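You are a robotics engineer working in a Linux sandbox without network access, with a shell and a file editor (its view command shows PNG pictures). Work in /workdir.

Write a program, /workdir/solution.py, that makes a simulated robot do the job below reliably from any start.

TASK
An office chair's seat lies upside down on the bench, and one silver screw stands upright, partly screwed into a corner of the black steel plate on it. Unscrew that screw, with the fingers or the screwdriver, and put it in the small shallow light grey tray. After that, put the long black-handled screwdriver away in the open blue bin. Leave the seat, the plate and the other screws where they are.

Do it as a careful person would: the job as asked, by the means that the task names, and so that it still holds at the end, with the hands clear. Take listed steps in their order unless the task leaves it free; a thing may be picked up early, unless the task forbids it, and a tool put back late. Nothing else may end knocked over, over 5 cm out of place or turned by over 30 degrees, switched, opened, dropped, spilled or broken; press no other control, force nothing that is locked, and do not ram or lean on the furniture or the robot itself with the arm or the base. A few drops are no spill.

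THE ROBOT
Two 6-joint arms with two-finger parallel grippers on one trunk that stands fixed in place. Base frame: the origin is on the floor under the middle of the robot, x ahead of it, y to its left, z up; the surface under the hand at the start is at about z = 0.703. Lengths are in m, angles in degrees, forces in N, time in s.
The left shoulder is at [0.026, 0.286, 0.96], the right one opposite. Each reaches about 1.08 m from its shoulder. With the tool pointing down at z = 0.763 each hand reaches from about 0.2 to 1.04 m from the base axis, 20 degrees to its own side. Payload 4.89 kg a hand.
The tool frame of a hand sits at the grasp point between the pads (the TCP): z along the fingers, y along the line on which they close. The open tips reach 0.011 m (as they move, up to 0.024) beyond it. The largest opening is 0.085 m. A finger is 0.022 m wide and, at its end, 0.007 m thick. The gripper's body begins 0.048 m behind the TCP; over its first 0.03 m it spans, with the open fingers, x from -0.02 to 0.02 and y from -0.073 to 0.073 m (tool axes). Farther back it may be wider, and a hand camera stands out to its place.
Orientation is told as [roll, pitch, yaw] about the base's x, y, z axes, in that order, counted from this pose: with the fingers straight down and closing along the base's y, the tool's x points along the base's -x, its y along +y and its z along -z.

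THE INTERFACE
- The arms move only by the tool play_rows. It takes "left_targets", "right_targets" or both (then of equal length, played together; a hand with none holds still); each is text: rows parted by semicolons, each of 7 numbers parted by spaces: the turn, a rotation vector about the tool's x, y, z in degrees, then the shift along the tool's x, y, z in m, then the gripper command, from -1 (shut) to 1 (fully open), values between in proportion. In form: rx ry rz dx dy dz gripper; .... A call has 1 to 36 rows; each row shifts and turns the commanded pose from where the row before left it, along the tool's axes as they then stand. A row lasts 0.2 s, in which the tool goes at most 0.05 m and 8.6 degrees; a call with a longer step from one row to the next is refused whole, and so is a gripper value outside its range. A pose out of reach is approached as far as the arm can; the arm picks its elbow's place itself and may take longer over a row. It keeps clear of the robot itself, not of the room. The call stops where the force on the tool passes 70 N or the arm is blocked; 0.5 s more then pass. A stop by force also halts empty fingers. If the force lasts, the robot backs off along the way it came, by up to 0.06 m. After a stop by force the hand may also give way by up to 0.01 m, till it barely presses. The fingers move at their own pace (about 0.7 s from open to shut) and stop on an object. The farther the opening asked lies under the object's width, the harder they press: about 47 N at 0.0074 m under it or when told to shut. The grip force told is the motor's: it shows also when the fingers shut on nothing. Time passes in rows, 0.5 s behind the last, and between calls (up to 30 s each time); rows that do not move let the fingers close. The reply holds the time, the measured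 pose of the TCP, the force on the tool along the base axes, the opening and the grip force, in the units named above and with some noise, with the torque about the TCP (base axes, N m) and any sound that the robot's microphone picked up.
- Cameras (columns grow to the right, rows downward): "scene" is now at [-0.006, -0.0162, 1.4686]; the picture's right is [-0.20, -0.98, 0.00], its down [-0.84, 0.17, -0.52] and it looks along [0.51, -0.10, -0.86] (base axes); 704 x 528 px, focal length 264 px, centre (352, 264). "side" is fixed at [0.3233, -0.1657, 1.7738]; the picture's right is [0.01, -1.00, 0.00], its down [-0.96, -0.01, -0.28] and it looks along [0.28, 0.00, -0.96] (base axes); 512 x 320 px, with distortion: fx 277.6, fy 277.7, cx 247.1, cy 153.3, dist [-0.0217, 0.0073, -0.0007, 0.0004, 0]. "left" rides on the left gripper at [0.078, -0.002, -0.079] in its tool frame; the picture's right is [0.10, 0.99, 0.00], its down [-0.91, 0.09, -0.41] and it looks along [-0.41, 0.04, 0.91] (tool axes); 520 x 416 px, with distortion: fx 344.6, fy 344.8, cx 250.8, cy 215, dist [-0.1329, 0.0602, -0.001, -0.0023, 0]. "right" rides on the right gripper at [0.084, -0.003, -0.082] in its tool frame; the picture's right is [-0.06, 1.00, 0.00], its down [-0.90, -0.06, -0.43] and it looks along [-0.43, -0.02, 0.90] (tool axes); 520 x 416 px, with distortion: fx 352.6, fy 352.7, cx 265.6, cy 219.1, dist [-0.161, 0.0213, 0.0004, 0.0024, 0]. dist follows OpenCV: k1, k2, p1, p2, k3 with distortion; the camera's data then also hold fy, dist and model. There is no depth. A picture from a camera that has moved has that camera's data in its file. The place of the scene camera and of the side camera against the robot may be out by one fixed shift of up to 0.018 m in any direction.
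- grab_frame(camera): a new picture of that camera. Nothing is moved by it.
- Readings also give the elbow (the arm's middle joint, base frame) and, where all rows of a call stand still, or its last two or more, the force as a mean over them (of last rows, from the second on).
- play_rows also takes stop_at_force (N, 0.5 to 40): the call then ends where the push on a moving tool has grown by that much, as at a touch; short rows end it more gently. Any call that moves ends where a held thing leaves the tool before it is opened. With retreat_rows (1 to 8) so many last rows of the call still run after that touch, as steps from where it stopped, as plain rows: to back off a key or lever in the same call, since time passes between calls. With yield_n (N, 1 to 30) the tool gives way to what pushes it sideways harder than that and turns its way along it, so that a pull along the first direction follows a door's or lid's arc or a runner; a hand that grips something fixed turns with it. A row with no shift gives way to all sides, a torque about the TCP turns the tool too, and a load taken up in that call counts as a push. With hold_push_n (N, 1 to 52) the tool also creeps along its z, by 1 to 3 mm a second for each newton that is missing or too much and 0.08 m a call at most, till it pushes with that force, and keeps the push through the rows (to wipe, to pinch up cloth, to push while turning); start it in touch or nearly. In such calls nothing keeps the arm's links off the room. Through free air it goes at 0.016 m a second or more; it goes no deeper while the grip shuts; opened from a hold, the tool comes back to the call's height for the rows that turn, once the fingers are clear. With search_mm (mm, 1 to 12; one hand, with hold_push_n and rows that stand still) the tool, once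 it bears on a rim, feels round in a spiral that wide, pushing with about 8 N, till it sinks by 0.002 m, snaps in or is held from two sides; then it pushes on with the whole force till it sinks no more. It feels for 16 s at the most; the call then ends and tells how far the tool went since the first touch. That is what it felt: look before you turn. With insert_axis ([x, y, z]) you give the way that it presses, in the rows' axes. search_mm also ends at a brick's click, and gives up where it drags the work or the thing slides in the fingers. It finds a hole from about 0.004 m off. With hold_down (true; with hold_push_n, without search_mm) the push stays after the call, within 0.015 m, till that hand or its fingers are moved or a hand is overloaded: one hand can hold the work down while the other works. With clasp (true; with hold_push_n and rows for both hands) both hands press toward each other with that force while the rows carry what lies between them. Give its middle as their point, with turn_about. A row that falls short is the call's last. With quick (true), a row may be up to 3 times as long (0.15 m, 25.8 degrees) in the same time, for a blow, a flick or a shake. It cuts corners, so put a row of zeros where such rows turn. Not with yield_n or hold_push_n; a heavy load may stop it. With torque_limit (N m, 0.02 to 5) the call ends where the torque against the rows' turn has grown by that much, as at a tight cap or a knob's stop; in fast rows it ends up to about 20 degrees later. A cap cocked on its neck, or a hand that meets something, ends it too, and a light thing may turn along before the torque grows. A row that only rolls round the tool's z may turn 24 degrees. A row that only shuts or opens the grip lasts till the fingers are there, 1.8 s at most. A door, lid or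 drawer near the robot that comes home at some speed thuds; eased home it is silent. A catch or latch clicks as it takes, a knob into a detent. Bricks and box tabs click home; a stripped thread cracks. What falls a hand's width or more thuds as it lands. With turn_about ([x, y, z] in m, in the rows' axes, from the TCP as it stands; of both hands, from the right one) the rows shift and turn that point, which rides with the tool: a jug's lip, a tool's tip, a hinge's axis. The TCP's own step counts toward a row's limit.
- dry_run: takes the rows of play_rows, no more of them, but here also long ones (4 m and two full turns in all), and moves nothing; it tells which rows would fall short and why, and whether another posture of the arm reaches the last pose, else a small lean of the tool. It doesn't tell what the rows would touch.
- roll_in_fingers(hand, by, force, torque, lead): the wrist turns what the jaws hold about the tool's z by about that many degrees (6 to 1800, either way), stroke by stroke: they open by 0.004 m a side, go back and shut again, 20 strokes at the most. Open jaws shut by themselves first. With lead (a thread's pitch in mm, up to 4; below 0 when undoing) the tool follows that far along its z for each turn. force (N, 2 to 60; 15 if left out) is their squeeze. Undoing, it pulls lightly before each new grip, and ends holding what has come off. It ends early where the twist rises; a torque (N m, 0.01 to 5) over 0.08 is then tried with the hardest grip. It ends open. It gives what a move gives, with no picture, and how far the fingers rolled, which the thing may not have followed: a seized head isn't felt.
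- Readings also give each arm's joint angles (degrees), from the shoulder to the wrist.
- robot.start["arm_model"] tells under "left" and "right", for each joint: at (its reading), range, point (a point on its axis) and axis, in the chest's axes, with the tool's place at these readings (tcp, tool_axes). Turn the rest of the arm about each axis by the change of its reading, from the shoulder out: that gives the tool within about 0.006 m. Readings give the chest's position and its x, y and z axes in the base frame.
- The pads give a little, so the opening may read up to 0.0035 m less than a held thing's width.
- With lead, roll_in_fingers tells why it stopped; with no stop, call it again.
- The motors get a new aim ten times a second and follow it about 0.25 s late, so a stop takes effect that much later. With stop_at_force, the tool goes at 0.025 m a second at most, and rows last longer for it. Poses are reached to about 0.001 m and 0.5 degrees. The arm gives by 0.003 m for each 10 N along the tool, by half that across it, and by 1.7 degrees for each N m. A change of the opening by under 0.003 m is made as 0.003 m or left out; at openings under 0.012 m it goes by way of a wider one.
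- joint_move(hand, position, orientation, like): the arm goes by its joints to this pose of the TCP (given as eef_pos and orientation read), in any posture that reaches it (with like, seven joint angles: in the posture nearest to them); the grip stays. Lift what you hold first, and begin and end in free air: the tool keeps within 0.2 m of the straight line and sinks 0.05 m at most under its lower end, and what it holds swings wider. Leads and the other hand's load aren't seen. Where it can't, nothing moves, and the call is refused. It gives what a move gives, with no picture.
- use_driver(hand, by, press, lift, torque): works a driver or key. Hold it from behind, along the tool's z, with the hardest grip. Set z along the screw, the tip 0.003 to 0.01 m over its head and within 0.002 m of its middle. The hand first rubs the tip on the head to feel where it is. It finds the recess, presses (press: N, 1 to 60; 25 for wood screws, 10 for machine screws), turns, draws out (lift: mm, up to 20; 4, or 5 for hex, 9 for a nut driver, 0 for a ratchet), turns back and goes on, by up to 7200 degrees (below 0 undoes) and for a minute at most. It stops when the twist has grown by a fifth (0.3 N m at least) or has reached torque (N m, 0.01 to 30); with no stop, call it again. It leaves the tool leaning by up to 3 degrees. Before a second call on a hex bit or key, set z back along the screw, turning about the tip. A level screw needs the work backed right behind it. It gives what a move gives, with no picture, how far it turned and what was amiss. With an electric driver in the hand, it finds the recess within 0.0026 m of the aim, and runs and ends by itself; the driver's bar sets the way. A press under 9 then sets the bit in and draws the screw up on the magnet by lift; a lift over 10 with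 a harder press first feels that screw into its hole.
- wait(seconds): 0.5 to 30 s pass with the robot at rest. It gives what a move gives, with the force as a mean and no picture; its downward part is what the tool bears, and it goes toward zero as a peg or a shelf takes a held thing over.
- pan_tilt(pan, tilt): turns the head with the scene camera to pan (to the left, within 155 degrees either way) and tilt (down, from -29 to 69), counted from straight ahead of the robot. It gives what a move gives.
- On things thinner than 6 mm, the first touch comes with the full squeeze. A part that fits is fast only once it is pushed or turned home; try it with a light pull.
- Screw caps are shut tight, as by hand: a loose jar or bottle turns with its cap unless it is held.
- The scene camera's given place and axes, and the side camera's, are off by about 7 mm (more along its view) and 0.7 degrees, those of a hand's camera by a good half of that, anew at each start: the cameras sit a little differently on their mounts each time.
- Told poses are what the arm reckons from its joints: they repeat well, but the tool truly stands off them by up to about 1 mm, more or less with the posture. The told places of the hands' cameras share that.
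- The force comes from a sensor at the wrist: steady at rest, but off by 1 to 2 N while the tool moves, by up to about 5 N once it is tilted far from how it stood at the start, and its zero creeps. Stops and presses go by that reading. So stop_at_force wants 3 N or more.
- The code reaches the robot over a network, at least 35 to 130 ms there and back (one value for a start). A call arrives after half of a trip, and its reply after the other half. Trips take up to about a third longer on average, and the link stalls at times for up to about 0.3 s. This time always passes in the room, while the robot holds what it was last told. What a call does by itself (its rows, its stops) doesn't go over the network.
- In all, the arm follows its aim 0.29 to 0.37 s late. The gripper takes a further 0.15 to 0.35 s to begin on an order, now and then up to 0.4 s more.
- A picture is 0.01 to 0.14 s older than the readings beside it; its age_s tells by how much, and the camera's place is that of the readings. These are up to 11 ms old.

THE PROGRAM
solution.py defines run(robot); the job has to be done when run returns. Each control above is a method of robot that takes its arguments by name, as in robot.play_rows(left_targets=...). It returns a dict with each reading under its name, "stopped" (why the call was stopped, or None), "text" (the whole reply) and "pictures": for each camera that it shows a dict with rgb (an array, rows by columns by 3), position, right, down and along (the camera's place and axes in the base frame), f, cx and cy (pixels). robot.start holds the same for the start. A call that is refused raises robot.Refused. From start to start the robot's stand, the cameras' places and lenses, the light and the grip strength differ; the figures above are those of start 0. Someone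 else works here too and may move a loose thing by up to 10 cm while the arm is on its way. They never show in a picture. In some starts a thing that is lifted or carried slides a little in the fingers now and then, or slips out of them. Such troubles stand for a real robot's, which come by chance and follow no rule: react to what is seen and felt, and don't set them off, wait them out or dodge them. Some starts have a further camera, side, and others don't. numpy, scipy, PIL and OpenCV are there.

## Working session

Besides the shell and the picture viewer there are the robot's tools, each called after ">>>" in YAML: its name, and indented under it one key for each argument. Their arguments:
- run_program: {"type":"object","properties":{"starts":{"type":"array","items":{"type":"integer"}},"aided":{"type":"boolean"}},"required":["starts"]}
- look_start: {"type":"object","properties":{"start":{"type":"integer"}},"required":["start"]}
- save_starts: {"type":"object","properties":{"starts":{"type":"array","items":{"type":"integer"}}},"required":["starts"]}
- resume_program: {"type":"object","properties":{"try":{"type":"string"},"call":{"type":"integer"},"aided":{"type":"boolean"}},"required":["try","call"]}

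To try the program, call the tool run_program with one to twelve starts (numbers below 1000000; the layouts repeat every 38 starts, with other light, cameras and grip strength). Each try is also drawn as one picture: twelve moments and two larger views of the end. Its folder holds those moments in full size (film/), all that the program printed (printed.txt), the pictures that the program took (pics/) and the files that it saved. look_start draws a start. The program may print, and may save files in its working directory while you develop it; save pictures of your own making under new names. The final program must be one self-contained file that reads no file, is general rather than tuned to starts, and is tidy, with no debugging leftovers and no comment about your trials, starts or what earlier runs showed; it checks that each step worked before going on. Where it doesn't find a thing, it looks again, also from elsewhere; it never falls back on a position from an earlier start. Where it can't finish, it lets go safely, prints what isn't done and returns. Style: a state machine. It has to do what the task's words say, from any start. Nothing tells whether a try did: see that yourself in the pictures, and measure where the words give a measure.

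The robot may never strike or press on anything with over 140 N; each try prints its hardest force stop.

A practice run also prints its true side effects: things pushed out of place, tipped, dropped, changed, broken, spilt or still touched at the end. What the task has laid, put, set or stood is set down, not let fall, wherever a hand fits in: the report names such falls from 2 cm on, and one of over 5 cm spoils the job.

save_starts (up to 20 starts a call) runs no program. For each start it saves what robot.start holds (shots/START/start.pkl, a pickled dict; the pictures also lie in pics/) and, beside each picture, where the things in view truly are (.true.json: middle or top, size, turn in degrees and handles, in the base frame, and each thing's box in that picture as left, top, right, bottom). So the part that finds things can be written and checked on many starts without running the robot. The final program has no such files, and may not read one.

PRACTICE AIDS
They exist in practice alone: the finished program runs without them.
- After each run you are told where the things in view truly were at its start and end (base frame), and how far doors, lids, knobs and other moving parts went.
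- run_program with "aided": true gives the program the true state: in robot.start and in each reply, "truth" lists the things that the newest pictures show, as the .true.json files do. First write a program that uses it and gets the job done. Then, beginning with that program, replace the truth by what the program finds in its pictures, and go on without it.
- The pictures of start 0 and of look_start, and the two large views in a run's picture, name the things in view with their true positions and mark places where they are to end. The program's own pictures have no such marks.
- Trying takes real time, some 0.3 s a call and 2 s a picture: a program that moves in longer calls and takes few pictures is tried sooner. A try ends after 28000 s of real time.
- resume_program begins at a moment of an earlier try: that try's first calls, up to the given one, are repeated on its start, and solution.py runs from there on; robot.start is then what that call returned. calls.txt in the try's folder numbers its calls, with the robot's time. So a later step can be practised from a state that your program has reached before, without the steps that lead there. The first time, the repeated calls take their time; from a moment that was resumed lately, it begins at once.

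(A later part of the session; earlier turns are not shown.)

View /workdir/v/end023.png

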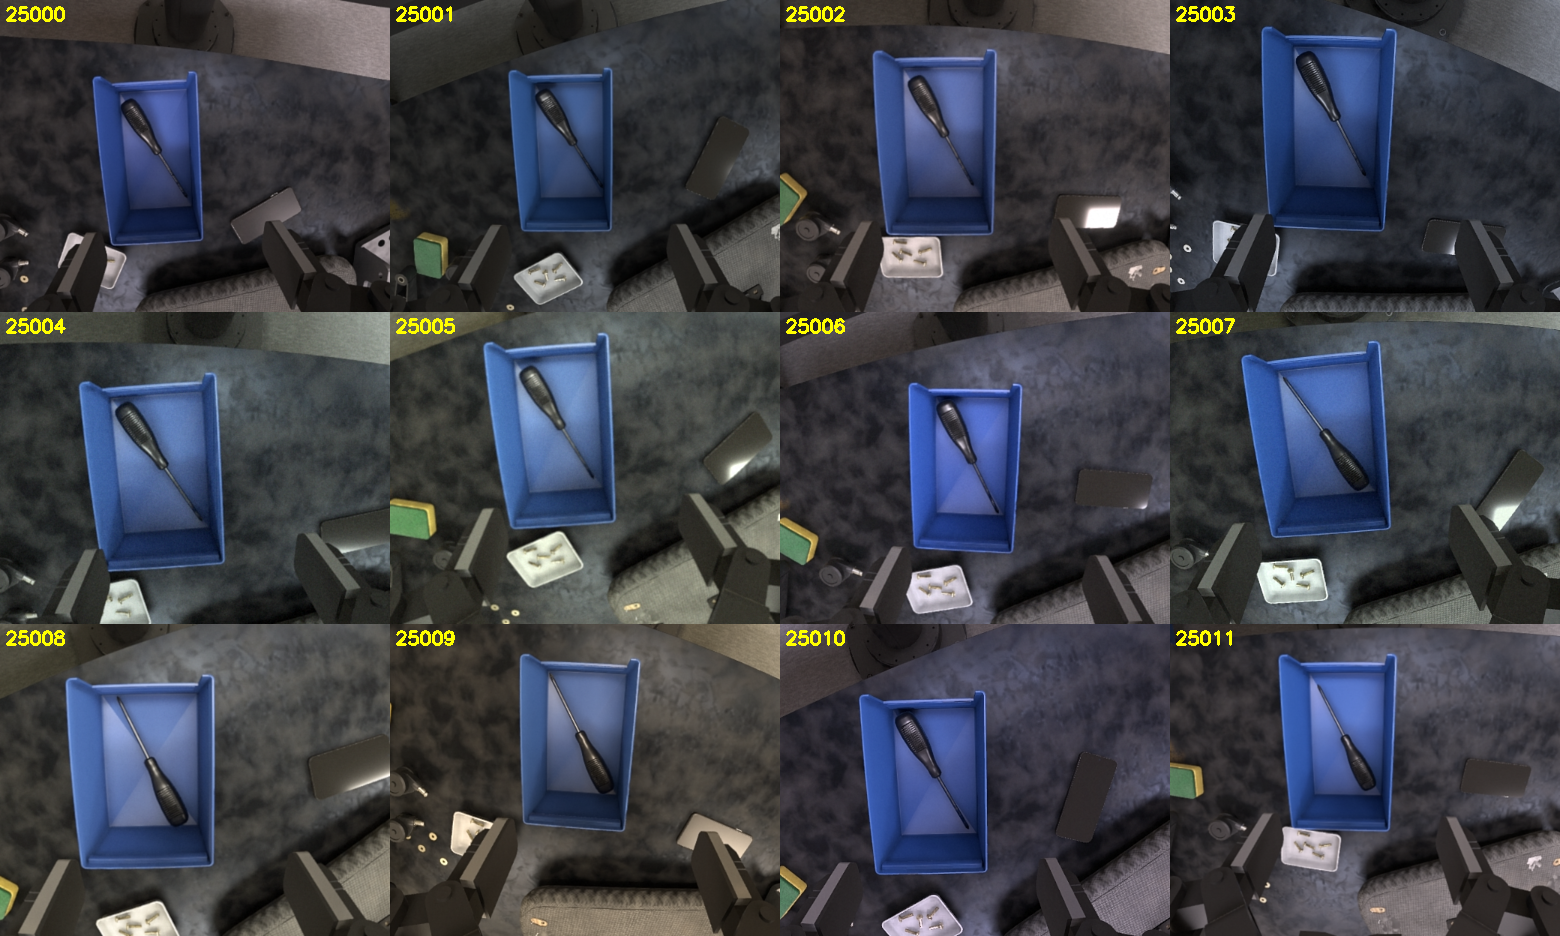

